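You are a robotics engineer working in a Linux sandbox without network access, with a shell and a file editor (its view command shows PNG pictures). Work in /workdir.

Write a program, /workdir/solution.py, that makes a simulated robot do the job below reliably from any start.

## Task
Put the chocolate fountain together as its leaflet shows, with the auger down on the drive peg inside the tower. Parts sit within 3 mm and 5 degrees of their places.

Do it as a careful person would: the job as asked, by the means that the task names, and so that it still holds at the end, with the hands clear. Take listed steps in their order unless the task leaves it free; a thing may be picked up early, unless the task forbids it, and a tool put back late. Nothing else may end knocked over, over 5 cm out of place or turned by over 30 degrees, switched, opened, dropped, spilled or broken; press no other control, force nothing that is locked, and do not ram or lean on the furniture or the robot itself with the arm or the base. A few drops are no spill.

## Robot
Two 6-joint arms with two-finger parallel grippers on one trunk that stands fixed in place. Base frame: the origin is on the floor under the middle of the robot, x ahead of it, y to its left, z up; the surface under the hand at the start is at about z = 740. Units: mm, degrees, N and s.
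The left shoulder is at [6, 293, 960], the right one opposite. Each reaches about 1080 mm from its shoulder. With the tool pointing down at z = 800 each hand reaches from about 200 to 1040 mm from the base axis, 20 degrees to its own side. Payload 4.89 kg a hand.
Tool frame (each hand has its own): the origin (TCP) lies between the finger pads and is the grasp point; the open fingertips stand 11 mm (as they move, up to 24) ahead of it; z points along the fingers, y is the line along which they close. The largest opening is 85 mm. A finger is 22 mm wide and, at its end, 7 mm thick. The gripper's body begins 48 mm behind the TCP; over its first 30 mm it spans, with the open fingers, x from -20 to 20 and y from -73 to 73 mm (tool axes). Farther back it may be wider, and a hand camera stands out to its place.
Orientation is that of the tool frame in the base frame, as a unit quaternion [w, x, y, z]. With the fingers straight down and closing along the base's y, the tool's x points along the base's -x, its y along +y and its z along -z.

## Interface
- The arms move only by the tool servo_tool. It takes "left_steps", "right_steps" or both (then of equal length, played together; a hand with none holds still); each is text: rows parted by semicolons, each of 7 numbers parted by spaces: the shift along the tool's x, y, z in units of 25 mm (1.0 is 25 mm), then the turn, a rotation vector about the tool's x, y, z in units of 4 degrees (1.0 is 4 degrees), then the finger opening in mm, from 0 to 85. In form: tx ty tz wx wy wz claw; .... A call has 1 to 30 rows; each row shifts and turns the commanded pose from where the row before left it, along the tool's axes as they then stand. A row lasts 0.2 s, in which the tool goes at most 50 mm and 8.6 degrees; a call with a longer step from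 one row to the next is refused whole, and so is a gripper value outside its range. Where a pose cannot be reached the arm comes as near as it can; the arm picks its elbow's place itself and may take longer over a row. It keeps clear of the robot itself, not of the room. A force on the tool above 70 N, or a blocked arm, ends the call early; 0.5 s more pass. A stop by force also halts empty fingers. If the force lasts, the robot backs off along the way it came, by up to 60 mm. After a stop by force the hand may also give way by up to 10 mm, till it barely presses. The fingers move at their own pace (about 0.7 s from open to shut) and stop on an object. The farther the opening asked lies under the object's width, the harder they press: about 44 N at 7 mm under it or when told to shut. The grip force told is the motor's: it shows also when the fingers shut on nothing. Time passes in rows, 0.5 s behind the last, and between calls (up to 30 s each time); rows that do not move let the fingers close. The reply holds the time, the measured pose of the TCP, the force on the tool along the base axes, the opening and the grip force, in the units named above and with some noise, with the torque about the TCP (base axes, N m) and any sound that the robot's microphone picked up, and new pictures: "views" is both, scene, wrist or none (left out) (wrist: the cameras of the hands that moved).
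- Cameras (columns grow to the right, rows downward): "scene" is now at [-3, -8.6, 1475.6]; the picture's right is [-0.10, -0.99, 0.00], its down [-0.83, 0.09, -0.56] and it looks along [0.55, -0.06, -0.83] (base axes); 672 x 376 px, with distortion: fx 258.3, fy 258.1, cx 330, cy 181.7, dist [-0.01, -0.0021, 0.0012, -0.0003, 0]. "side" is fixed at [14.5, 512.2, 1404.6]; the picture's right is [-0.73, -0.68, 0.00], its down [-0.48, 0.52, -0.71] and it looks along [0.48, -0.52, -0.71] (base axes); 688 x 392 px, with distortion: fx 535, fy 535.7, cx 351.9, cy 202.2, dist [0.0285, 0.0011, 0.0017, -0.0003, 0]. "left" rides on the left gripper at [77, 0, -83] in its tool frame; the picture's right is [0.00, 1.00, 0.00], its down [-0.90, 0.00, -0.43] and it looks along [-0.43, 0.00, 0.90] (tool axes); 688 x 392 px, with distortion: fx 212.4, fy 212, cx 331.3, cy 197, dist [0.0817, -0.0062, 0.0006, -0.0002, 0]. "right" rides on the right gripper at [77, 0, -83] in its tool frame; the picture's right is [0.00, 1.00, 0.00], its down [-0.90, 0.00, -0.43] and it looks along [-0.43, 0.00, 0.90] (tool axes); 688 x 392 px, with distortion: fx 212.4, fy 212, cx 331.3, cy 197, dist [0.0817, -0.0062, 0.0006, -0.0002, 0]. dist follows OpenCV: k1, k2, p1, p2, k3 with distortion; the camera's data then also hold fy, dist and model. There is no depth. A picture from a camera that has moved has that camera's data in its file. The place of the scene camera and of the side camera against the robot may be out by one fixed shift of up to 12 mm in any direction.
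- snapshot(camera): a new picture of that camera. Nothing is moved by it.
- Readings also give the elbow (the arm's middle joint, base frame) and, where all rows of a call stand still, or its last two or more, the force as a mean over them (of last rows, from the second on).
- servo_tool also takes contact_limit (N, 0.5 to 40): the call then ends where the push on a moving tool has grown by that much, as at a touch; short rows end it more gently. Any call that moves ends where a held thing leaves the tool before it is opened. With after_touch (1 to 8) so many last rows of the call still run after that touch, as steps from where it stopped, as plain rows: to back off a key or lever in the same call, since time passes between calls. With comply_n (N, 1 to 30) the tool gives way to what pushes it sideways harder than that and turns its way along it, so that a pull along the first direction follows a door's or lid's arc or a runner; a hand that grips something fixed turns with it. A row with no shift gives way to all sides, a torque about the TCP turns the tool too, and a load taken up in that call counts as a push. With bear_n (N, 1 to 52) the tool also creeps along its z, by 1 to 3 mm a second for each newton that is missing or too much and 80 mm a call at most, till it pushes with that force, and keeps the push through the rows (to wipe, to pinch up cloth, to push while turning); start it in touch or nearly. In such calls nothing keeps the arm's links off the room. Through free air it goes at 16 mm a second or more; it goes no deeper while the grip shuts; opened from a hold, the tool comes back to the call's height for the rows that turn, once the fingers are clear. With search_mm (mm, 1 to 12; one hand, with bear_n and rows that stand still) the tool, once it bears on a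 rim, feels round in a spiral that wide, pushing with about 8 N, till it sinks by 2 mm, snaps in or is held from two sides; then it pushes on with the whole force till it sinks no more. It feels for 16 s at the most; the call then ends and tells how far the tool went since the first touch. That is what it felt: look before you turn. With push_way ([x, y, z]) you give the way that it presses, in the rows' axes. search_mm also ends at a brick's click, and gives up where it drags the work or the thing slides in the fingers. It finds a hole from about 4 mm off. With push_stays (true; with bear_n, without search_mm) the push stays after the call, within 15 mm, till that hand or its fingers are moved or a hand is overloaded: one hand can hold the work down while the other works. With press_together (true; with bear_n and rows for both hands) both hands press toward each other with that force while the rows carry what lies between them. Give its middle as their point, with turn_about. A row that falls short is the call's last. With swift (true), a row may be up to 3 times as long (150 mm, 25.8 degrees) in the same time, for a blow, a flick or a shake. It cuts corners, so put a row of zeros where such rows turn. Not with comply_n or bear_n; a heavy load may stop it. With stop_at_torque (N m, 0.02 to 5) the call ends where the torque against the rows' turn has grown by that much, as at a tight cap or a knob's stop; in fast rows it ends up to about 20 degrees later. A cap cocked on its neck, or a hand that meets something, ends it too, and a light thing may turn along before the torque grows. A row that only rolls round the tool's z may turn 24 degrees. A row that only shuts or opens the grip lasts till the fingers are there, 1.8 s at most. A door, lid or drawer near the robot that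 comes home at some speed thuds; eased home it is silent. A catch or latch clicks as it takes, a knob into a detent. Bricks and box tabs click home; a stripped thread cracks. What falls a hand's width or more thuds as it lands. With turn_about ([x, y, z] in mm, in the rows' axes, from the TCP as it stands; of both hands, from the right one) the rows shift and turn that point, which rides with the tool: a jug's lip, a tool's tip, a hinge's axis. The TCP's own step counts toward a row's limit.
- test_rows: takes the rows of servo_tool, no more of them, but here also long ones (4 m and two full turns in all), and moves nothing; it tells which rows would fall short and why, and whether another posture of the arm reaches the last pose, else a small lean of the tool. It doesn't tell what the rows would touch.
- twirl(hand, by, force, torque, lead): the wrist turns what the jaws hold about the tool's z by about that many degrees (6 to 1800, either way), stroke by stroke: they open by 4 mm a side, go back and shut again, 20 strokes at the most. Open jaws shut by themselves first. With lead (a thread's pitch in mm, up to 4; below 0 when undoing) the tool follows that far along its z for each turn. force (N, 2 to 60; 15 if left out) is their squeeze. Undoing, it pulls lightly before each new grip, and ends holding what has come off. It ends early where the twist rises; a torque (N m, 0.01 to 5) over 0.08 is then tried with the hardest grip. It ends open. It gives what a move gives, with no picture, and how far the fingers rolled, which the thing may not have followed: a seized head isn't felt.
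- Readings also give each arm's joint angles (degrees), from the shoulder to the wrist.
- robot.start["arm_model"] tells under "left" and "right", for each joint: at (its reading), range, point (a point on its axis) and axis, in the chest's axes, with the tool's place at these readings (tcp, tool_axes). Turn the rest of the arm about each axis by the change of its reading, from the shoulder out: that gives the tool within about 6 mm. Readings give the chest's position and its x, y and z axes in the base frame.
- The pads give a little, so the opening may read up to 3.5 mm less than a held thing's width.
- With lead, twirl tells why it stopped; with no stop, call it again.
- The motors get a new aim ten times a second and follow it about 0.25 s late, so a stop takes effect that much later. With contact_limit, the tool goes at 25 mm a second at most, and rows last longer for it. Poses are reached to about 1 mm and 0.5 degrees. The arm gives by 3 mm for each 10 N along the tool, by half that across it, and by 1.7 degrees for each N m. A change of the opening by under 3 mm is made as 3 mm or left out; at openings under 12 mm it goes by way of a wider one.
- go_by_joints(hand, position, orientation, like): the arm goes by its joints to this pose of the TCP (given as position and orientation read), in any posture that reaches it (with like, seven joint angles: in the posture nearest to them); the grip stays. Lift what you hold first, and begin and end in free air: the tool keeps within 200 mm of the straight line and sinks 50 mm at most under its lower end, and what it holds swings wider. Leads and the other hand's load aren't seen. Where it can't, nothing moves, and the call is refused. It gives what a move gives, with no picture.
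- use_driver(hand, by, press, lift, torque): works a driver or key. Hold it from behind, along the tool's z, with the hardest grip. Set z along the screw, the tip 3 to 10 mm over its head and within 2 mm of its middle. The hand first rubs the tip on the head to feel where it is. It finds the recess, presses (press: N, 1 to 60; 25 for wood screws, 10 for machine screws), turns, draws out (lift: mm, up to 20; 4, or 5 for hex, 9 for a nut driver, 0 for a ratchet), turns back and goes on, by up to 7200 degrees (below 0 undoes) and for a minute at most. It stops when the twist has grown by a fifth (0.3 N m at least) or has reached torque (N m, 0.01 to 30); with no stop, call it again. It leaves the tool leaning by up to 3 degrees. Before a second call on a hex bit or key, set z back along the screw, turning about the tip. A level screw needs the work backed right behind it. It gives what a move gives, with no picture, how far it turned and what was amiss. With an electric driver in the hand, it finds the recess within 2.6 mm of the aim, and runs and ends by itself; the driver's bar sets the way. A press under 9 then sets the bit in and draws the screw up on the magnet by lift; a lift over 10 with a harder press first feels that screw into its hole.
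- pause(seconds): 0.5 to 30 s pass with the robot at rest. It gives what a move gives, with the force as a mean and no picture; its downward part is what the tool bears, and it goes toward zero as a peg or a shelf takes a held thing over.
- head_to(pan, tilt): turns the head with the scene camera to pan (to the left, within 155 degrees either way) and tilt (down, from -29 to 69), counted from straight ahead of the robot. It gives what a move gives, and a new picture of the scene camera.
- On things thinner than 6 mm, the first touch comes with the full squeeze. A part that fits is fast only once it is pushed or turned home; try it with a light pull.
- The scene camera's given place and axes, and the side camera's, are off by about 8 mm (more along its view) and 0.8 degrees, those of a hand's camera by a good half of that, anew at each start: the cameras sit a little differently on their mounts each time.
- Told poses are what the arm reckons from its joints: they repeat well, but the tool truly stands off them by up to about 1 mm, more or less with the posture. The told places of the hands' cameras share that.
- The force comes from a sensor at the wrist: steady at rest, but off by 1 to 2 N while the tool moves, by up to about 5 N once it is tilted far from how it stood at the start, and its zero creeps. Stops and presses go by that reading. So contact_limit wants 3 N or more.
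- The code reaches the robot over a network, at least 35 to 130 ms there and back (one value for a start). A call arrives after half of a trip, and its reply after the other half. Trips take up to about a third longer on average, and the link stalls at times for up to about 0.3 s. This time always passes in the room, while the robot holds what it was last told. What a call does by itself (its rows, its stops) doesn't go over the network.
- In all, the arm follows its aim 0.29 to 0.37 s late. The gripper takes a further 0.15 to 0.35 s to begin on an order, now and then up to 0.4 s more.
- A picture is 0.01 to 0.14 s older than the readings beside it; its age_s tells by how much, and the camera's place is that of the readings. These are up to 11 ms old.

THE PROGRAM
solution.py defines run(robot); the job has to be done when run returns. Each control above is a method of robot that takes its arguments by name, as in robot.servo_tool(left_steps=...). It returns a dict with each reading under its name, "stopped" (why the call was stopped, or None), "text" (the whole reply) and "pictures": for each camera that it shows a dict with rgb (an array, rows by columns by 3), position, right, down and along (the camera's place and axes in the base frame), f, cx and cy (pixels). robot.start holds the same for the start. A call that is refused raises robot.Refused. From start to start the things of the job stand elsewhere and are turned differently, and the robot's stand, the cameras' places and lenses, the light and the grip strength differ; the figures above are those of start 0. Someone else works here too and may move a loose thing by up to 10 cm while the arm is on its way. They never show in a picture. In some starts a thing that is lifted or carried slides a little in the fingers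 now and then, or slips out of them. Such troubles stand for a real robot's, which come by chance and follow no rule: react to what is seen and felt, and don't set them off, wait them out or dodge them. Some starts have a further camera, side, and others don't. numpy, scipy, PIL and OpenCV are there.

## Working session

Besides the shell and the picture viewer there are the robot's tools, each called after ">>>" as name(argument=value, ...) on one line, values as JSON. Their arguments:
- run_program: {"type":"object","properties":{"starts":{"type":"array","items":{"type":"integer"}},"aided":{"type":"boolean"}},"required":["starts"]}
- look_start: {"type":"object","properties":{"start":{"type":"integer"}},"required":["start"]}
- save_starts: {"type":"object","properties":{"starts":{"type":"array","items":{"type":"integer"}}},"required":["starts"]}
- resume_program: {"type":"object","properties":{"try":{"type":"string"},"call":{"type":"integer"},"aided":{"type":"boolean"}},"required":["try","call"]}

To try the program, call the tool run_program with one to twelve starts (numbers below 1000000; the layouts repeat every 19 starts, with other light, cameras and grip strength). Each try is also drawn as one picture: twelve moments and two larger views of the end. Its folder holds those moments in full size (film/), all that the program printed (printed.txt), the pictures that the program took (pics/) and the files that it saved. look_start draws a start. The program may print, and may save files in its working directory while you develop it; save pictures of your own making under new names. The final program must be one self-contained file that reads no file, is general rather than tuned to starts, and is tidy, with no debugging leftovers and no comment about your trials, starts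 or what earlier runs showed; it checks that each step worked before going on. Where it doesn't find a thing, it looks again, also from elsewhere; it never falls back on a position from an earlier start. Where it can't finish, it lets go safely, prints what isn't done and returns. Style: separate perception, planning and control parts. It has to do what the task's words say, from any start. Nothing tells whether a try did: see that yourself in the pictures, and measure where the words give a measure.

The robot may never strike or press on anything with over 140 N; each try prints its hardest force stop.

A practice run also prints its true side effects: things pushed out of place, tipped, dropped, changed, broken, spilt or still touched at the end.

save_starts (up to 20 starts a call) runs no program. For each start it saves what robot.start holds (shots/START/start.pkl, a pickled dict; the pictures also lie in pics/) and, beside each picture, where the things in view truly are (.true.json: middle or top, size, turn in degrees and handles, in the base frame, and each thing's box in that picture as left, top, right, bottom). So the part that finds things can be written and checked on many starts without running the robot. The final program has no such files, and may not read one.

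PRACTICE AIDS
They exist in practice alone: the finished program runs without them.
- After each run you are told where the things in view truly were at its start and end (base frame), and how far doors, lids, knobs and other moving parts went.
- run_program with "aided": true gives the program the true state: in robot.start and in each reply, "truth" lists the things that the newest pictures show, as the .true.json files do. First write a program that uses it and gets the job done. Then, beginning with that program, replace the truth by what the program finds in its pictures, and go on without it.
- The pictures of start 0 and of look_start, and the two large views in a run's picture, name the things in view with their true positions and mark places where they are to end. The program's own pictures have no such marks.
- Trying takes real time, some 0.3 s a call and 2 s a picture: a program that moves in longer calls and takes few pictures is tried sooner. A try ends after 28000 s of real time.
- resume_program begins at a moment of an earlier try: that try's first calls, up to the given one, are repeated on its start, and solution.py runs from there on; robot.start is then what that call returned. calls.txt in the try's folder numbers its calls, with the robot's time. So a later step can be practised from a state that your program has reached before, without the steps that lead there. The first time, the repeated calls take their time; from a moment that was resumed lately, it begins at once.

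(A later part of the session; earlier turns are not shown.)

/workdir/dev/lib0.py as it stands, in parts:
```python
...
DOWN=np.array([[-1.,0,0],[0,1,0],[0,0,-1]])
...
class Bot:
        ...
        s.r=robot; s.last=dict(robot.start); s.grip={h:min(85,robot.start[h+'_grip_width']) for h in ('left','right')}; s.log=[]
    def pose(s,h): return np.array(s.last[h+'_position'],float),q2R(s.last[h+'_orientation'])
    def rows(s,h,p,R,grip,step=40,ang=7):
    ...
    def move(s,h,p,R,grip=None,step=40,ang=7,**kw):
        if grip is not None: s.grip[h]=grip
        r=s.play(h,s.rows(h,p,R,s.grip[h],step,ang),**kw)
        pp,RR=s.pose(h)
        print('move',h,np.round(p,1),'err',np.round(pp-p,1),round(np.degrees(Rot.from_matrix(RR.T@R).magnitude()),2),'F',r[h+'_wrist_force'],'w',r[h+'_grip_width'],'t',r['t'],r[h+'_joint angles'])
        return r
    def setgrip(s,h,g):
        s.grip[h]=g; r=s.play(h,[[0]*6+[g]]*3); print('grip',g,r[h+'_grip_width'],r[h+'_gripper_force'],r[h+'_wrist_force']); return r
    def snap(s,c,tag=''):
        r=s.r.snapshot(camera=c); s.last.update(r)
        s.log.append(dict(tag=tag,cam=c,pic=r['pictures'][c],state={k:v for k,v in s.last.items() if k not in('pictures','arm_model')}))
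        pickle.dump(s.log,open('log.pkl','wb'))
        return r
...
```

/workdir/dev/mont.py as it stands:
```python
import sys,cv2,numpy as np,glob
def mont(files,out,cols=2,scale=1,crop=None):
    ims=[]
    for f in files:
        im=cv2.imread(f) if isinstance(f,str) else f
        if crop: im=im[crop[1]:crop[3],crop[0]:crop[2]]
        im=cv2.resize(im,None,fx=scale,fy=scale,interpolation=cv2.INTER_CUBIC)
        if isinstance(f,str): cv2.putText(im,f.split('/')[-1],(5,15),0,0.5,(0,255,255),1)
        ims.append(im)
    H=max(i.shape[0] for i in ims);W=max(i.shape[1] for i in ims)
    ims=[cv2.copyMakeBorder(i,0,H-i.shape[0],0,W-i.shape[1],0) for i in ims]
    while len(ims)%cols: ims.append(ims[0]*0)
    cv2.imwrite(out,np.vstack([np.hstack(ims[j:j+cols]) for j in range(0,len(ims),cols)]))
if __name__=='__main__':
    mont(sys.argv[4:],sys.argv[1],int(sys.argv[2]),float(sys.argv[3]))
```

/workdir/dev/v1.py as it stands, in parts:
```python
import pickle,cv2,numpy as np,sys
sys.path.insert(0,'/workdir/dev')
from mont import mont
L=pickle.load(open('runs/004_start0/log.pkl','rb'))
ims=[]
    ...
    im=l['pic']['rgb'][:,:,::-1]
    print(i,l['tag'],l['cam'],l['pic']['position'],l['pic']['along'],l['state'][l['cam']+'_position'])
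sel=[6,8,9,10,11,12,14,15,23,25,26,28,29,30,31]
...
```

View /tmp/a.png

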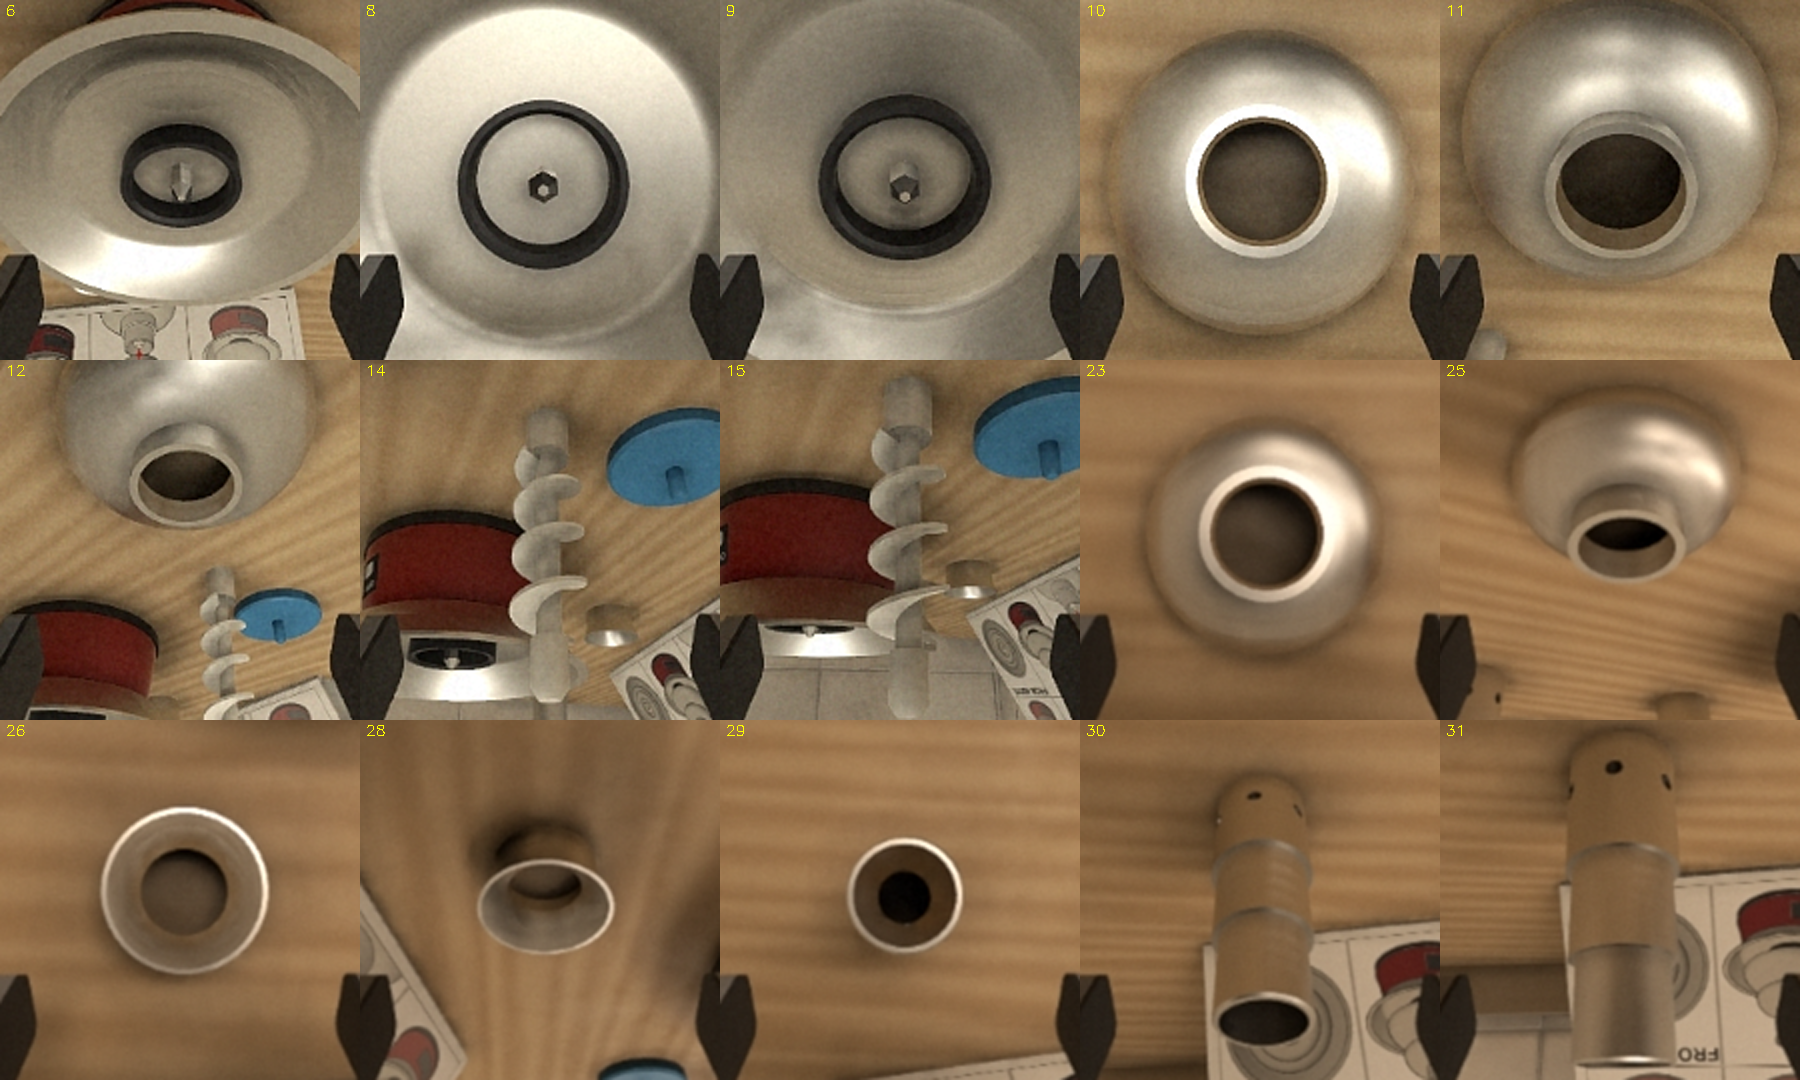

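```bash
cd /workdir; cat > dev/vis0.py <<'EOF'
import numpy as np, cv2, pickle
from scipy.spatial.transform import Rotation as Rot
from scipy.optimize import least_squares
class View:
    def __init__(s,pic,corr=np.zeros(6)):
        s.pic=pic; s.rgb=pic['rgb']; s.gray=s.rgb.astype(np.float32).mean(2)
        s.R0=np.column_stack([pic['right'],pic['down'],pic['along']]); u,_,vt=np.linalg.svd(s.R0); s.R0=u@vt
        s.p0=np.array(pic['position'],float); s.set(corr)
    def set(s,c):
        s.R=s.R0@Rot.from_rotvec(np.radians(c[3:])).as_matrix(); s.p=s.p0+s.R0@c[:3]
    def project(s,P):
        q=(np.asarray(P,float)-s.p)@s.R; z=np.maximum(q[...,2],1e-3); x=q[...,0]/z; y=q[...,1]/z
        k1,k2,p1,p2,k3=s.pic['dist']; r2=np.minimum(x*x+y*y,6); f=1+r2*(k1+r2*(k2+r2*k3))
        return np.stack([s.pic['f']*(x*f+2*p1*x*y+p2*(r2+2*x*x))+s.pic['cx'],s.pic['fy']*(y*f+p1*(r2+2*y*y)+2*p2*x*y)+s.pic['cy']],-1)
    def sample(s,uv,im=None):
        im=s.gray if im is None else im
        return cv2.remap(im,uv[...,0].astype(np.float32),uv[...,1].astype(np.float32),cv2.INTER_CUBIC,borderMode=cv2.BORDER_REPLICATE)
def circ(c,r,z,th): return np.stack([c[0]+r*np.cos(th),c[1]+r*np.sin(th),np.full_like(th,z)],-1)
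def edges(v,c,r,z,pol,rng=3,n=72,arc=None):
    th=np.linspace(0,2*np.pi,n,endpoint=False)
    if arc is not None:
        a=np.arctan2(*(v.p[:2]-c[:2])[::-1]); rho=np.linalg.norm(v.p[:2]-c[:2])
        th=th[arc(rho*np.cos(th-a)-r)]
    if len(th)==0: return th,np.zeros((0,2)),np.zeros((0,2))
    uv=v.project(circ(c,r,z,th)); t=v.project(circ(c,r,z,th+0.01))-uv; t/=np.linalg.norm(t,axis=1)[:,None]
    nn=np.stack([t[:,1],-t[:,0]],1); o=v.project(circ(c,r+1,z,th))-uv; nn*=np.sign((nn*o).sum(1))[:,None]
    s=np.arange(-rng,rng+0.01,0.25)
    prof=sum(v.sample(uv[:,None]+nn[:,None]*s[None,:,None]+t[:,None]*k) for k in(-1,0,1))/3
    g=(prof[:,4:]-prof[:,:-4]); g=g*pol if pol else np.abs(g); ss=s[2:-2]
    i=np.clip(g.argmax(1),1,len(ss)-2); k=np.arange(len(th)); a,b,cc=g[k,i-1],g[k,i],g[k,i+1]
    d=ss[i]+0.25*np.clip((a-cc)/(2*(a-2*b+cc)-1e-9),-1,1)
    ok=(b>8)&(b>=a)&(b>=cc)&(uv[:,1]<230)&(uv[:,1]>3)&(uv[:,0]>3)&(uv[:,0]<684)
    return th[ok],(uv+nn*d[:,None])[ok],nn[ok]
def rzmap(views,c,rs,zs):
    th=np.linspace(0,2*np.pi,120,endpoint=False); out=np.zeros((len(zs),len(rs),3))
    for j,z in enumerate(zs):
        for v in views:
            P=np.stack([circ(c,r,z,th) for r in np.r_[rs,rs[-1]+rs[1]-rs[0]]-(rs[1]-rs[0])/2]); uv=v.project(P); g=np.diff(v.sample(uv),axis=0)*(uv[1:,:,1]<235)
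            g=np.sign(g)*np.sqrt(np.abs(g))
            out[j,:,2]+=np.maximum(g,0).mean(1); out[j,:,0]+=np.maximum(-g,0).mean(1)
    return out
EOF
cat > dev/v2.py <<'EOF'
import sys; sys.path.insert(0,'/workdir/dev')
from vis0 import *
L=pickle.load(open('runs/004_start0/log.pkl','rb'))
res={}
for h in('left','right'):
    V=[View(l['pic']) for l in L if l['cam']==h and 'base' in l['tag']]
    # params: corr6, cx,cy, (r,z)*k
    F=[(94,834,-1,None),(30,816,1,lambda d:d<0),(25.5,802,-1,lambda d:d<0),(30,802,1,lambda d:d>3),(25.5,816,-1,lambda d:d>3)]
    x=np.r_[np.zeros(6),467,13,[v for f in F for v in f[:2]]]
    for it in range(6):
        obs=[]
        for v in V:
            v.set(x[:6])
            for k,f in enumerate(F): obs.append((v,k,*edges(v,x[6:8],x[8+2*k],x[9+2*k],f[2],rng=7 if it<2 else 3,arc=f[3])))
        def fun(x):
            r=[]
            for v in V: v.set(x[:6])
            for v,k,th,uv,nn in obs: r.append(((v.project(circ(x[6:8],x[8+2*k],x[9+2*k],th))-uv)*nn).sum(1))
            return np.concatenate(r)
        s=least_squares(fun,x,loss='cauchy',f_scale=0.5); x=s.x
    print(h,np.round(x,2),np.median(np.abs(s.fun)),len(s.fun)); res[h]=x[:6]
    for v in V:
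        ob=[o for o in obs if o[0] is v and o[1]>0]
        s=least_squares(lambda c:np.concatenate([((v.project(circ(c,x[8+2*k],x[9+2*k],th))-uv)*nn).sum(1) for _,k,th,uv,nn in ob]),x[6:8],loss='cauchy',f_scale=0.5)
        print('  ',np.round(s.x-x[6:8],2),end='')
    print()
    for l in L:
        if l['cam']==h:
            q=l['state'][h+'_orientation']; Rt=Rot.from_quat([*q[1:],q[0]]).as_matrix(); v=View(l['pic']); a=Rt.T@(v.p-l['state'][h+'_position']); v.set(x[:6])
            print(' told',a.round(1),'true',(Rt.T@(v.p-l['state'][h+'_position'])).round(1),(Rt.T@v.R[:,2]).round(3)); break
pickle.dump(res,open('/tmp/corr0.pkl','wb'))
EOF
python3 dev/v2.py
```

```text
left [-1.1700e+00  9.5000e-01 -7.1300e+00  1.1000e-01  2.0000e-02  4.8000e-01
  4.6694e+02  1.2790e+01  9.4740e+01  8.3469e+02  3.0310e+01  8.2269e+02
  2.5530e+01  8.0862e+02  3.0350e+01  8.0866e+02  2.5450e+01  8.2048e+02] 0.12110044565877659 1803
   [-0.07  0.04]   [ 0.1  -0.05]   [-0.02 -0.16]   [-0.1  -0.11]   [-0.16  0.13]   [0.14 0.17]   [-0.07 -0.33]   [0.16 0.11]   [0.12 0.01]   [-0.08 -0.05]
 told [ 78.1  -0.1 -83.2] true [ 80.4  -1.3 -90. ] [-0.429  0.003  0.903]
right [-1.0000e-02  1.2700e+00 -9.9600e+00 -2.4000e-01 -2.9000e-01  5.1000e-01
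  4.6905e+02  1.2600e+01  9.8660e+01  8.3540e+02  3.1380e+01  8.2286e+02
  2.6800e+01  8.0836e+02  3.1410e+01  8.0833e+02  2.6540e+01  8.2036e+02] 0.10511423323803477 1289
   [0.02 0.09]   [ 0.07 -0.34]   [-0.03 -0.02]   [ 0.02 -0.01]   [-0.07  0.05]   [0.04 0.09]   [-0.03 -0.07]
 told [ 75.5  -0.4 -83.6] true [ 78.7  -0.4 -93.1] [-0.435 -0.004  0.901]
```

```bash
cd /workdir; cat > dev/v2.py <<'EOF'
import sys; sys.path.insert(0,'/workdir/dev')
from vis0 import *
from mont import mont
L=pickle.load(open('runs/004_start0/log.pkl','rb'))
res={}
for h in('left','right'):
    V=[View(l['pic']) for l in L if l['cam']==h and 'base' in l['tag']]
    F=[(94,834,-1,None),(30,822,1,lambda d:d<0),(25.5,808,-1,lambda d:d<0),(30,808,1,lambda d:d>3),(25.5,820,-1,lambda d:d>3)]
    x=np.r_[np.zeros(6),467,13,[v for f in F for v in f[:2]]]
    for it in range(6):
        obs=[]
        for v in V:
            v.set(x[:6])
            for k,f in enumerate(F): obs.append((v,k,*edges(v,x[6:8],x[8+2*k],x[9+2*k],f[2],rng=7 if it<2 else 3,arc=f[3])))
        def fun(x):
            r=[]
            for v in V: v.set(x[:6])
            for v,k,th,uv,nn in obs: r.append(((v.project(circ(x[6:8],94 if k==0 else x[8+2*k],x[9+2*k],th))-uv)*nn).sum(1))
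            return np.concatenate(r)
        s=least_squares(fun,x,loss='cauchy',f_scale=0.5); x=s.x
    np.set_printoptions(suppress=True,linewidth=200)
    print(h,np.round(x,2),np.median(np.abs(s.fun)),len(s.fun)); res[h]=x[:6]
    for l in L[::2]:
        if l['cam']==h:
            q=l['state'][h+'_orientation']; Rt=Rot.from_quat([*q[1:],q[0]]).as_matrix(); v=View(l['pic']); a=Rt.T@(v.p-l['state'][h+'_position']); v.set(x[:6])
            print(' told',a.round(1),end='')
    print()
pickle.dump(res,open('/tmp/corr0.pkl','wb'))
ims=[]
for name,c,zr,rm in(('base',(467,13),(795,845),50),('large',(370,243),(735,790),70),('small',(402,-202),(735,790),55),('crown',(636,-60),(735,790),35),('tower',(638,-244),(735,885),30)):
    V=[View(l['pic'],res[l['cam']]) for l in L if name in l['tag']]
    f={'base':(25.3,808,-1),'large':(23,775,1),'small':(19,770,1),'crown':(28,768,-1),'tower':(18,876,-1)}[name]
    v=V[0]; c=np.array(c,float)
    for it in range(3):
        th,uv,nn=edges(v,c,f[0],f[1],f[2],4)
        s=least_squares(lambda x:((v.project(circ(x,x[2],f[1],th))-uv)*nn).sum(1),[*c,f[0]],loss='cauchy'); c=s.x[:2]
    print(name,s.x)
    rs=np.arange(0,rm,0.25); zs=np.arange(zr[1],zr[0],-0.25)
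    m=rzmap(V,c,rs,zs); m=np.clip((m/m.max())**1.5*255,0,255).astype(np.uint8)
    k=2 if name!='tower' else 1.5
    m=cv2.resize(m,None,fx=2,fy=k)
    for z in range(zr[0],zr[1],5):
        y=int((zr[1]-z)*4*k); m[min(y,len(m)-1),:]=np.maximum(m[min(y,len(m)-1),:],(0,70,0)); cv2.putText(m,str(z),(0,y),0,0.35,(0,255,0))
    for r in range(0,rm,5):
        m[:,r*8]=np.maximum(m[:,r*8],(0,70,0)); cv2.putText(m,str(r),(r*8,10),0,0.35,(0,255,0))
    ims.append(m)
mont(ims[:4],'/tmp/a.png',2)
a=cv2.imread('/tmp/a.png'); t=ims[4]; H=max(len(a),len(t))
cv2.imwrite('/tmp/a.png',np.hstack([cv2.copyMakeBorder(i,0,H-len(i),0,0,0) for i in(a,t)]))
EOF
python3 dev/v2.py
```

```text
left [    -1.23      0.89     -6.33      0.1       0.04      0.67    466.94     12.79 -13488.34 112139.28     30.18    822.71     25.41    808.7      30.22    808.67     25.33    820.44] 0.10782684722855268 1391
 told [ 78.1  -0.1 -83.2] told [ 77.4   0.6 -83.4] told [ 77.    1.1 -83.5] told [ 77.6   0.1 -84. ] told [ 77.9  -0.2 -83.4] told [ 78.    0.  -83.4] told [ 76.9  -0.6 -84.1] told [ 77.   -1.1 -83.5]
right [    -0.7       0.67     -2.13     -0.39     -0.09      0.36    469.05     12.59 235733.76 226637.07     30.19    822.66     25.79    808.72     30.23    808.41     25.54    819.99] 0.08633246144702672 1001
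 told [ 75.5  -0.4 -83.6] told [ 76.7  -1.4 -83.1] told [ 77.2  -1.  -82.9] told [ 75.7  -0.3 -82.4] told [ 75.4  -0.3 -83.2] told [ 76.   -0.4 -83.4] told [ 77.4  -1.5 -83.4] told [ 75.3  -0.3 -82.3]
base [466.85870295  12.8541669   25.56315268]
large [370.08822992 243.17857318  23.3242505 ]
small [ 403.47992619 -201.74608488   20.10871614]
crown [637.05631879 -59.67051675  28.21431814]
tower [ 639.47744148 -244.2348105    18.32642216]
```

View /tmp/a.png

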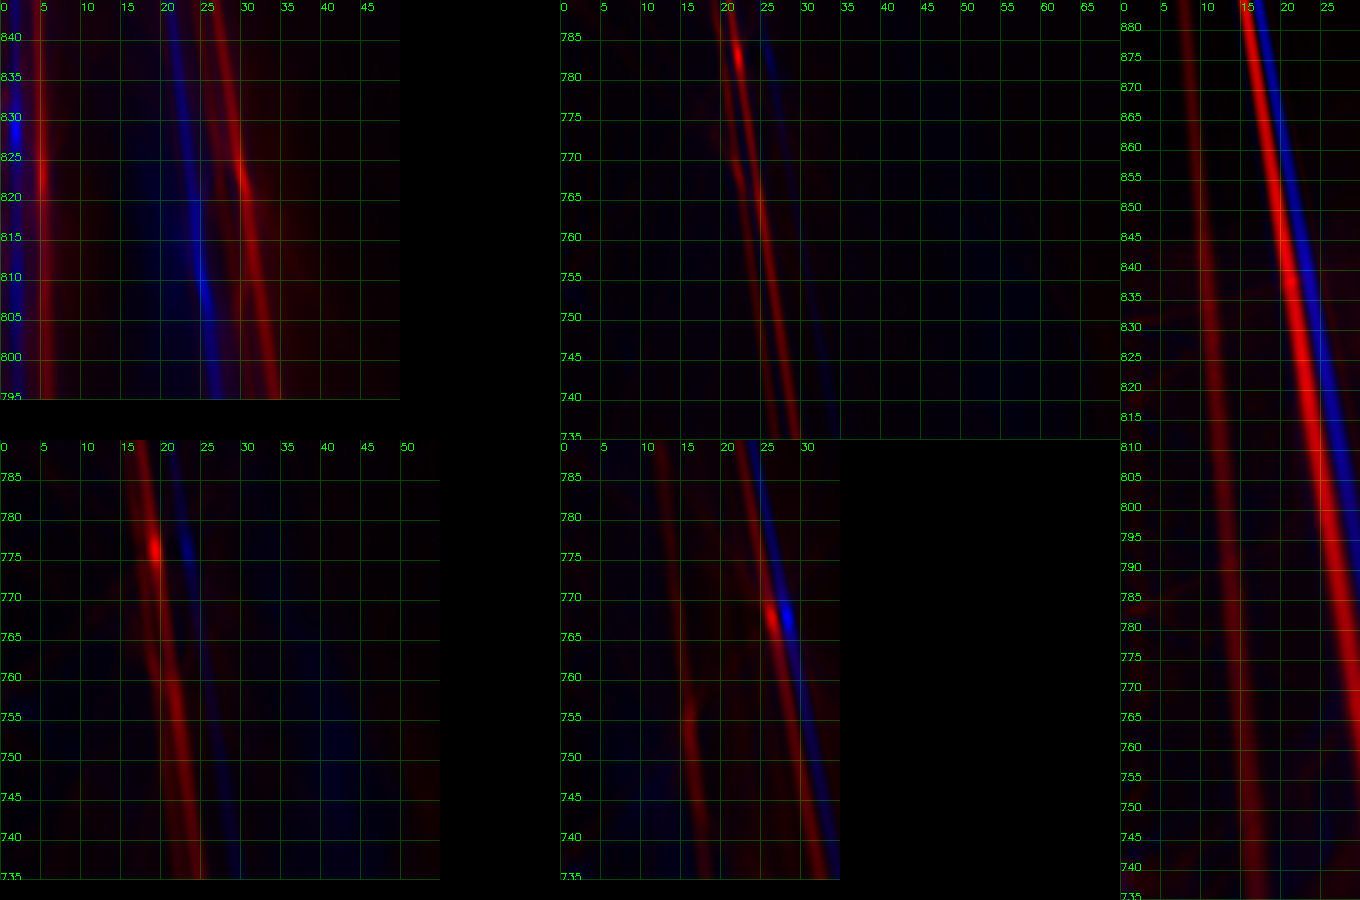

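```bash
cd /workdir; cat > dev/v3.py <<'EOF'
import sys; sys.path.insert(0,'/workdir/dev')
from vis0 import *
np.set_printoptions(suppress=True,linewidth=200)
L=pickle.load(open('runs/004_start0/log.pkl','rb'))
a=np.radians(25.6); M=np.array([[0,1,0],[-np.cos(a),0,-np.sin(a)],[-np.sin(a),0,np.cos(a)]]).T
for l in L:
    h=l['cam']; q=l['state'][h+'_orientation']; Rt=Rot.from_quat([*q[1:],q[0]]).as_matrix(); v=View(l['pic'])
    print(h,l['state'][h+'_position'],(v.p-l['state'][h+'_position']-Rt@[77,0,-83]).round(1),np.degrees(Rot.from_matrix(v.R@M.T@Rt.T).as_rotvec()).round(2),np.degrees(Rot.from_matrix(Rt.T@v.R@M.T).as_rotvec()).round(2))
print(L[0]['state']['text'])
import glob
for i in range(6):
    s=pickle.load(open(f'shots/{i}/start.pkl','rb'))
    for h in('left','right'):
        q=s[h+'_orientation']; Rt=Rot.from_quat([*q[1:],q[0]]).as_matrix(); v=View(s['pictures'][h])
        print(i,h,(v.p-s[h+'_position']-Rt@[77,0,-83]).round(1),np.degrees(Rot.from_matrix(v.R@M.T@Rt.T).as_rotvec()).round(2),s['pictures'][h]['f'],s['pictures'][h]['cx'],s['pictures'][h]['cy'],s['pictures'][h]['dist'],s['pictures'][h]['rgb'].shape)
EOF
python3 dev/v3.py
```

```text
left [501.4, 13.6, 906.7] [-0.9 -0.1  0.7] [ 0.14  0.09 -0.2 ] [-0.21  0.09  0.12]
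left [458.4, 13.5, 912.8] [-0.6  0.1  0.4] [ 0.13  0.02 -0.13] [-0.13  0.02  0.13]
left [462.4, 6.2, 912.7] [-0.8 -0.   0.4] [-0.03 -0.03  0.02] [ 0.04  0.01 -0.02]
left [462.4, 19.9, 912.6] [-0.9 -0.2  0.6] [ 0.15 -0.1  -0.12] [-0.16  0.08  0.11]
left [466.9, 46.5, 907.0] [-1.1  0.2  0.4] [-0.02 -0.12 -0.12] [0.05 0.02 0.16]
left [467.3, -20.9, 907.1] [-0.8  0.1  0.4] [ 0.15  0.01 -0.02] [-0.    0.15  0.02]
left [419.2, 13.2, 911.0] [-0.9  0.1  0.7] [ 0.07  0.03 -0.13] [-0.02  0.03  0.15]
left [467.0, -39.8, 930.5] [-0.9  0.2  0.4] [ 0.   -0.1  -0.04] [ 0.1  -0.    0.01]
left [492.2, 13.2, 862.1] [-0.7 -0.2  0.6] [ 0.17  0.06 -0.07] [-0.18  0.06  0.02]
left [480.3, 12.7, 866.9] [-1.2 -0.   0.4] [ 0.06  0.04 -0.19] [-0.06  0.04  0.19]
left [403.7, 243.5, 812.3] [-0.7  0.   0.7] [ 0.04  0.06 -0.08] [-0.07  0.06  0.05]
left [383.0, 244.2, 822.0] [-0.6 -0.1  0.6] [ 0.05  0.11 -0.06] [-0.05  0.11  0.06]
left [351.4, 260.6, 878.4] [-0.7 -0.2  1.1] [ 0.13  0.09 -0.1 ] [0.01 0.15 0.11]
left [513.2, 171.5, 902.5] [-0.7 -0.2  0.5] [ 0.13  0.02 -0.03] [-0.13  0.02 -0.03]
left [465.3, 209.8, 872.1] [-1.1 -0.1  0.4] [ 0.11  0.01 -0.1 ] [0.03 0.11 0.1 ]
left [466.8, 205.4, 859.3] [-1.3  0.   0.8] [ 0.24 -0.05 -0.04] [-0.07  0.21  0.12]
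right [500.6, 14.1, 906.1] [ 1.6 -0.4 -0.1] [ 0.06  0.08 -0.12] [-0.11  0.08  0.08]
right [458.1, 12.9, 912.4] [ 1.6 -0.7 -0.1] [ 0.1   0.   -0.08] [-0.1   0.    0.08]
right [462.8, 5.8, 912.4] [ 1.4 -0.4  0.1] [-0.08 -0.06 -0.05] [0.08 0.04 0.05]
right [462.6, 20.2, 912.5] [ 1.7 -0.4  0.2] [ 0.07 -0.04 -0.2 ] [-0.07  0.04  0.2 ]
right [467.6, 46.2, 906.7] [ 1.  -0.2 -0.1] [-0.08 -0.19 -0.09] [0.13 0.08 0.16]
right [466.8, -21.2, 906.3] [ 1.3 -0.4 -0.2] [ 0.17 -0.12 -0.12] [-0.16  0.17  0.05]
right [418.7, 13.1, 910.2] [ 1.4 -0.3 -0.1] [ 0.01 -0.   -0.06] [ 0.01 -0.    0.06]
right [436.1, -202.4, 811.4] [ 1.6 -0.4 -0.2] [ 0.02 -0.07 -0.09] [-0.05 -0.07  0.07]
right [414.8, -202.3, 822.3] [ 1.6 -0.3  0.1] [ 0.05  0.02 -0.09] [-0.05  0.01  0.09]
right [377.0, -211.2, 835.6] [ 1.4 -0.6 -0.2] [ 0.05 -0.08 -0.11] [ 0.03 -0.1   0.11]
right [671.1, -59.8, 801.8] [ 1.1 -0.4 -0.1] [ 0.08 -0.06 -0.07] [-0.1  -0.06  0.02]
right [636.0, -46.9, 812.3] [ 1.2 -0.5 -0.1] [-0.01 -0.14 -0.13] [0.14 0.01 0.13]
right [636.1, -86.9, 834.0] [ 1.5 -0.5  0.3] [-0.05 -0.17 -0.09] [0.19 0.05 0.03]
right [671.6, -243.6, 901.6] [ 1.6 -0.8 -0.1] [ 0.15  0.01 -0.14] [-0.2   0.01  0.06]
right [596.8, -243.6, 899.5] [ 1.8 -0.3 -0.1] [ 0.16 -0.   -0.07] [-0.13 -0.    0.12]
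right [587.3, -243.7, 870.4] [ 1.5 -0.3  0.4] [ 0.09  0.08 -0.15] [0.02 0.08 0.17]
taken
0 left [-0.8  0.4  0.4] [ 0.05 -0.   -0.06] 212.4 331.3 197.0 [ 0.0817 -0.0062  0.0006 -0.0002  0.    ] (392, 688, 3)
0 right [ 1.3 -0.6 -0.3] [ 0.07 -0.02 -0.13] 212.4 331.3 197.0 [ 0.0817 -0.0062  0.0006 -0.0002  0.    ] (392, 688, 3)
1 left [-0.6 -0.9  0.6] [-0.    0.13  0.11] 212.4 331.3 197.0 [ 0.0817 -0.0062  0.0006 -0.0002  0.    ] (392, 688, 3)
1 right [ 1.5  0.4 -0.1] [-0.06  0.11  0.03] 212.4 331.3 197.0 [ 0.0817 -0.0062  0.0006 -0.0002  0.    ] (392, 688, 3)
2 left [ 1.  -0.6  0.6] [ 0.05  0.2  -0.04] 212.4 331.3 197.0 [ 0.0817 -0.0062  0.0006 -0.0002  0.    ] (392, 688, 3)
2 right [-0.5  1.5  0.2] [ 0.03  0.22 -0.06] 212.4 331.3 197.0 [ 0.0817 -0.0062  0.0006 -0.0002  0.    ] (392, 688, 3)
3 left [-0.4  0.8  0.6] [0.02 0.13 0.  ] 212.4 331.3 197.0 [ 0.0817 -0.0062  0.0006 -0.0002  0.    ] (392, 688, 3)
3 right [ 0.8 -1.2  0. ] [-0.04  0.16  0.04] 212.4 331.3 197.0 [ 0.0817 -0.0062  0.0006 -0.0002  0.    ] (392, 688, 3)
4 left [0.9 0.6 0.8] [0.08 0.11 0.04] 212.4 331.3 197.0 [ 0.0817 -0.0062  0.0006 -0.0002  0.    ] (392, 688, 3)
4 right [-1.4  0.1  0.3] [ 0.05  0.1  -0.01] 212.4 331.3 197.0 [ 0.0817 -0.0062  0.0006 -0.0002  0.    ] (392, 688, 3)
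5 left [-0.3  0.8  0.5] [-0.13  0.13  0.11] 212.4 331.3 197.0 [ 0.0817 -0.0062  0.0006 -0.0002  0.    ] (392, 688, 3)
5 right [ 0.1 -0.9 -0.1] [-0.13  0.17  0.06] 212.4 331.3 197.0 [ 0.0817 -0.0062  0.0006 -0.0002  0.    ] (392, 688, 3)
```

```bash
cd /workdir; cat > dev/e3.py <<'EOF'
def tr(b,name):
    for t in b.last.get('truth',[]):
        if name in t['name']: return t
def run(robot):
    b=Bot(robot)
    T={t['name']:np.array(t['centre']) for t in robot.start['truth']}
    base=T['chocolate fountain base']
    home={'left':[500,400,1100],'right':[560,-350,1100]}
    def fine(h,p,R):
        b.move(h,p,R)
        for i in range(2):
            if np.linalg.norm(b.pose(h)[0]-p)>0.4: b.move(h,p,R)
    def job(h,name,ztcp,width,zseat,bottom_clear,open0):
        c=T[name]; off={'left':np.array([0.9,0]),'right':np.array([0.5,0])}[h]
        xy=c[:2]+off; bx=base[:2]+off
        b.move(h,[*xy,1000],DOWN,grip=open0); b.move(h,[xy[0]+77,xy[1],ztcp+50],DOWN); b.snap(h,name+' above')
        b.move(h,[*xy,ztcp+50],DOWN); b.snap(h,name+' over'); fine(h,np.array([*xy,ztcp]),DOWN); b.snap(h,name+' open')
        b.setgrip(h,0); b.snap(h,name+' shut')
        z0=b.pose(h)[0][2]
        zc=z0+bottom_clear-740
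        b.move(h,[*xy,zc+25],DOWN); b.snap(h,name+' lifted'); print(tr(b,name)); 
        r=b.r.pause(seconds=0.5); print('weight',r[h+'_wrist_force'],r[h+'_wrist_torque'])
        b.move(h,[*bx,zc+25],DOWN); fine(h,np.array([*bx,zc+5]),DOWN); b.snap(h,name+' aligned'); print(tr(b,name)); print(b.last['truth'][0])
        r=b.move(h,[*bx,z0+zseat-740-6],DOWN,step=8,contact_limit=6); print(r['text']); b.snap(h,name+' down'); print(tr(b,name),'bottom',b.pose(h)[0][2]-z0+740)
        b.setgrip(h,open0); b.snap(h,name+' released'); print(tr(b,name))
        b.move(h,[*bx,1020],DOWN); b.snap(h,name+' left'); b.move(h,[bx[0]+77,bx[1],1000],DOWN); b.snap(h,name+' check'); print(tr(b,name))
    job('left','white auger',877,12,808,835,45)
    b.move('left',home['left'],DOWN)
    job('right','fountain tower',868,36,808,945,70)
    b.move('right',home['right'],DOWN)
    job('left','large fountain tier',790,53,830,945,80)
    b.move('left',home['left'],DOWN)
    job('right','small fountain tier',784,46,860,945,75)
    job('right','fountain crown',765,45,925,945,80)
    b.snap('side')
EOF
cat dev/lib0.py dev/e3.py > solution.py
```

```text
(no output)
```

>>> run_program(starts=[0], aided=true)

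```text
start 0: the program ran to its end; ended at 146 s after 137 calls; force stops 0; side effects: none; picture: runs/005_start0/film.png
truly, at the start (base frame, mm): chocolate fountain base middle [467.0, 13.0, 787.0], turned -88.0 degrees; white auger middle [480.0, 171.0, 807.0], turned 154.0 degrees; fountain tower middle [638.0, -244.0, 808.0], turned 98.0 degrees; large fountain tier middle [370.0, 243.0, 761.0], turned 88.0 degrees; small fountain tier middle [402.0, -202.0, 758.0], turned 148.0 degrees; fountain crown middle [636.0, -60.0, 754.0], turned 25.0 degrees; drying peg middle [555.0, 170.0, 754.0], turned -90.0 degrees; fountain leaflet middle [818.0, -68.0, 873.0], turned -82.0 degrees
truly, at the end (base frame, mm): chocolate fountain base middle [467.0, 13.0, 787.0], turned -88.0 degrees; white auger middle [467.0, 13.0, 875.0], turned 154.0 degrees; fountain tower middle [467.0, 13.0, 876.0], turned 98.0 degrees; large fountain tier middle [467.0, 13.0, 861.0], turned 88.0 degrees; small fountain tier middle [467.0, 13.0, 904.0], turned 148.0 degrees; fountain crown middle [467.0, 13.0, 946.0], turned 19.0 degrees; piston rod middle [525.0, 480.0, 838.0], turned -90.0 degrees; drying peg middle [555.0, 170.0, 754.0], turned -90.0 degrees; fountain leaflet middle [818.0, -68.0, 873.0], turned -82.0 degrees; coil spring middle [525.0, 420.0, 765.0], turned -90.0 degrees; brass thumb nut middle [435.0, 420.0, 756.0], turned 90.0 degrees; brass thumb nut middle [435.0, 480.0, 756.0], turned 90.0 degrees; white parts board middle [480.0, 450.0, 765.0], turned -90.0 degrees; glaze depositor middle [455.0, 660.0, 842.0], turned -90.0 degrees
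0.1] w 54.5 t 138.0 [33.8, 16.2, 0.0, 96.4, 112.3, 90.1, 33.8]
move right [467.5  13.  975.8] err [ 0.5  0.2 -0.5] 0.36 F [-0.1, -0.1, 0.1] w 54.5 t 138.9 [33.5, 16.0, 0.0, 96.6, 112.8, 89.6, 33.5]
{'name': 'fountain crown', 'centre': [467.0, 13.0, 964.0], 'size': [56.0, 56.0, 28.0], 'yaw': 19.0, 'tilt': 1, 'foot_top_z': [949.0, 978.0]}
{'name': 'chocolate fountain base', 'centre': [467.0, 13.0, 787.0], 'size': [188.0, 188.0, 94.0], 'yaw': -88.0, 'tilt': 0, 'foot_top_z': [740.0, 834.0]}
STOP stopped in row 4 (right hand): the force on the tool changed by as much as was asked; the commanded pose now lies on the row's line, as far along as the tool got
move right [467.5  13.  944.8] err [ 0.6 -0.1 13.1] 0.26 F [0.9, 1.2, 0.8] w 54.5 t 140.8 [33.7, 17.1, 0.0, 97.9, 114.9, 90.1, 33.7]
t: 140.8
left_position: [500.6, 399.7, 1100.9]
left_orientation: [0.003, 0.0, 1.0, 0.0]
left_wrist_force: [0.1, 0.5, 0.2]
left_wrist_torque: [-0.07, 0.0, 0.0]
left_grip_width: 80.4
left_gripper_force: 0.0
left_joint angles: [-15.1, -9.7, 0.0, 105.1, 95.7, 89.9, -15.1]
left_elbow: [-6.9, 395.3, 1379.0]
right_position: [468.1, 12.9, 957.9]
right_orientation: [-0.001, 0.0, 1.0, -0.002]
right_wrist_force: [0.9, 1.2, 0.8]
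right_wrist_torque: [-0.08, 0.08, 0.04]
right_grip_width: 54.5
right_gripper_force: 40.2
right_joint angles: [33.7, 17.1, 0.0, 97.9, 114.9, 90.1, 33.7]
right_elbow: [160.0, -345.0, 1366.0]
right joints allow a turn about the tool's z of: [140.0, -200.0]
chest position: [-0.0, -0.1, 960.1]
chest axes: [[1.0, 0.0, 0.0], [0.0, 1.0, 0.0], [0.0, 0.0, 1.0]]
head pan, tilt: [-5.9, 56.1]
stopped in row 4 (right hand): the force on the tool changed by as much as was asked; the commanded pose now lies on the row's line, as far along as the tool got
{'name': 'fountain crown', 'centre': [467.0, 13.0, 946.0], 'size': [56.0, 56.0, 28.0], 'yaw': 19.0, 'tilt': 0, 'foot_top_z': [932.0, 960.0]} bottom 932.1
grip 80 80.0 0.0 [0.5, 0.6, 0.1]
{'name': 'fountain crown', 'centre': [467.0, 13.0, 946.0], 'size': [56.0, 56.0, 28.0], 'yaw': 19.0, 'tilt': 0, 'foot_top_z': [932.0, 960.0]}
move right [ 467.5   13.  1020. ] err [ 0.1 -0.5  0.4] 0.11 F [0.3, 0.5, -0.2] w 80.0 t 144.2 [33.7, 14.0, 0.0, 92.4, 106.4, 90.1, 33.7]
move right [ 544.5   13.  1000. ] err [ 0.5 -0.5  0.1] 0.16 F [0.0, 0.2, 0.7] w 80.0 t 145.4 [29.8, 22.2, 0.0, 84.3, 106.3, 90.0, 29.8]
{'name': 'fountain crown', 'centre': [467.0, 13.0, 946.0], 'size': [56.0, 56.0, 28.0], 'yaw': 19.0, 'tilt': 0, 'foot_top_z': [932.0, 960.0]}
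```

```bash
cd /workdir; grep -E "^(grip|weight|STOP|\{'name)|wrist_force|sound|heard" runs/005_start0/printed.txt | grep -v "fountain base" | sed -e "s/'size': \[[^]]*\], //" -e "s/; the commanded.*//" | cut -c1-170; cat > dev/showlog.py <<'EOF'
import pickle,cv2,numpy as np,sys
sys.path.insert(0,'/workdir/dev')
from mont import mont
L=pickle.load(open(sys.argv[1]+'/log.pkl','rb'))
keys=sys.argv[3:]; ims=[]
for i,l in enumerate(L):
    if keys and not any(k in l['tag'] or k==str(i) for k in keys): continue
    im=l['pic']['rgb'][:,:,::-1][:,170:500].copy()
    cv2.putText(im,str(i)+' '+l['tag'],(5,380),0,0.5,(0,255,255),1); ims.append(im)
mont(ims,'/tmp/a.png',int(sys.argv[2]))
EOF
python3 dev/showlog.py runs/005_start0 5 above shut aligned down check
```

```text
grip 0 14.0 43.6 [0.0, 0.2, 0.0]
{'name': 'white auger', 'centre': [479.0, 171.0, 927.0], 'yaw': 154.0, 'tilt': 0, 'foot_top_z': [860.0, 994.0]}
weight [0.0, 0.2, -0.5] [-0.02, 0.0, -0.01]
{'name': 'white auger', 'centre': [466.0, 14.0, 907.0], 'yaw': 154.0, 'tilt': 0, 'foot_top_z': [840.0, 974.0]}
STOP stopped in row 5 (left hand): the force on the tool changed by as much as was asked
left_wrist_force: [0.7, 0.2, 0.2]
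right_wrist_force: [0.1, 0.4, -0.3]
{'name': 'white auger', 'centre': [467.0, 13.0, 875.0], 'yaw': 154.0, 'tilt': 0, 'foot_top_z': [808.0, 942.0]} bottom 807.9
grip 45 45.2 0.0 [0.1, -0.2, 0.0]
{'name': 'white auger', 'centre': [467.0, 13.0, 875.0], 'yaw': 154.0, 'tilt': 0, 'foot_top_z': [808.0, 942.0]}
{'name': 'white auger', 'centre': [467.0, 13.0, 875.0], 'yaw': 154.0, 'tilt': 0, 'foot_top_z': [808.0, 942.0]}
grip 0 37.6 42.8 [0.3, 0.2, 0.0]
{'name': 'fountain tower', 'centre': [637.0, -244.0, 1038.0], 'yaw': 98.0, 'tilt': 0, 'foot_top_z': [970.0, 1106.0]}
weight [-0.4, 0.6, -1.6] [-0.09, -0.06, 0.03]
{'name': 'fountain tower', 'centre': [467.0, 12.0, 1018.0], 'yaw': 98.0, 'tilt': 0, 'foot_top_z': [950.0, 1086.0]}
STOP stopped in row 19 (right hand): the force on the tool changed by as much as was asked
left_wrist_force: [0.0, 0.4, 0.2]
right_wrist_force: [0.2, -0.2, 0.6]
{'name': 'fountain tower', 'centre': [467.0, 12.0, 876.0], 'yaw': 98.0, 'tilt': 0, 'foot_top_z': [808.0, 944.0]} bottom 808.0999999999999
grip 70 70.0 0.1 [0.0, -0.1, 0.3]
{'name': 'fountain tower', 'centre': [467.0, 12.0, 876.0], 'yaw': 98.0, 'tilt': 0, 'foot_top_z': [808.0, 944.0]}
{'name': 'fountain tower', 'centre': [467.0, 12.0, 876.0], 'yaw': 98.0, 'tilt': 0, 'foot_top_z': [808.0, 944.0]}
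grip 0 52.4 42.7 [0.0, 0.4, -0.1]
{'name': 'large fountain tier', 'centre': [369.0, 243.0, 991.0], 'yaw': 88.0, 'tilt': 0, 'foot_top_z': [970.0, 1012.0]}
weight [0.6, 0.2, -1.3] [-0.03, 0.08, -0.01]
{'name': 'large fountain tier', 'centre': [467.0, 13.0, 971.0], 'yaw': 88.0, 'tilt': 0, 'foot_top_z': [950.0, 992.0]}
STOP stopped in row 15 (left hand): the force on the tool changed by as much as was asked
left_wrist_force: [-0.1, -0.2, 0.5]
right_wrist_force: [-0.2, 0.6, -0.4]
{'name': 'large fountain tier', 'centre': [467.0, 13.0, 868.0], 'yaw': 88.0, 'tilt': 0, 'foot_top_z': [847.0, 890.0]} bottom 847.5
grip 80 80.4 0.1 [0.1, 0.3, 0.2]
{'name': 'large fountain tier', 'centre': [467.0, 13.0, 861.0], 'yaw': 88.0, 'tilt': 0, 'foot_top_z': [840.0, 882.0]}
{'name': 'large fountain tier', 'centre': [467.0, 13.0, 861.0], 'yaw': 88.0, 'tilt': 0, 'foot_top_z': [840.0, 882.0]}
grip 0 45.6 43.2 [0.0, 0.4, 0.0]
{'name': 'small fountain tier', 'centre': [400.0, -202.0, 987.0], 'yaw': 148.0, 'tilt': 0, 'foot_top_z': [969.0, 1006.0]}
weight [0.8, 0.8, -1.0] [-0.09, 0.12, 0.0]
{'name': 'small fountain tier', 'centre': [467.0, 13.0, 968.0], 'yaw': 148.0, 'tilt': 0, 'foot_top_z': [950.0, 986.0]}
STOP stopped in row 10 (right hand): the force on the tool changed by as much as was asked
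left_wrist_force: [0.1, 0.6, 0.1]
right_wrist_force: [0.2, 0.2, 1.2]
{'name': 'small fountain tier', 'centre': [467.0, 13.0, 904.0], 'yaw': 148.0, 'tilt': 0, 'foot_top_z': [886.0, 922.0]} bottom 886.0
grip 75 74.8 0.0 [0.2, 0.2, 0.4]
{'name': 'small fountain tier', 'centre': [467.0, 13.0, 904.0], 'yaw': 148.0, 'tilt': 0, 'foot_top_z': [886.0, 922.0]}
{'name': 'small fountain tier', 'centre': [467.0, 13.0, 904.0], 'yaw': 148.0, 'tilt': 0, 'foot_top_z': [886.0, 922.0]}
grip 0 55.2 43.9 [-0.2, 0.5, 2.3]
{'name': 'fountain crown', 'centre': [635.0, -61.0, 983.0], 'yaw': 19.0, 'tilt': 0, 'foot_top_z': [969.0, 997.0]}
weight [-0.1, 0.2, -0.5] [-0.01, -0.02, 0.04]
{'name': 'fountain crown', 'centre': [467.0, 13.0, 964.0], 'yaw': 19.0, 'tilt': 1, 'foot_top_z': [949.0, 978.0]}
STOP stopped in row 4 (right hand): the force on the tool changed by as much as was asked
left_wrist_force: [0.1, 0.5, 0.2]
right_wrist_force: [0.9, 1.2, 0.8]
{'name': 'fountain crown', 'centre': [467.0, 13.0, 946.0], 'yaw': 19.0, 'tilt': 0, 'foot_top_z': [932.0, 960.0]} bottom 932.1
grip 80 80.0 0.0 [0.5, 0.6, 0.1]
{'name': 'fountain crown', 'centre': [467.0, 13.0, 946.0], 'yaw': 19.0, 'tilt': 0, 'foot_top_z': [932.0, 960.0]}
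{'name': 'fountain crown', 'centre': [467.0, 13.0, 946.0], 'yaw': 19.0, 'tilt': 0, 'foot_top_z': [932.0, 960.0]}
```

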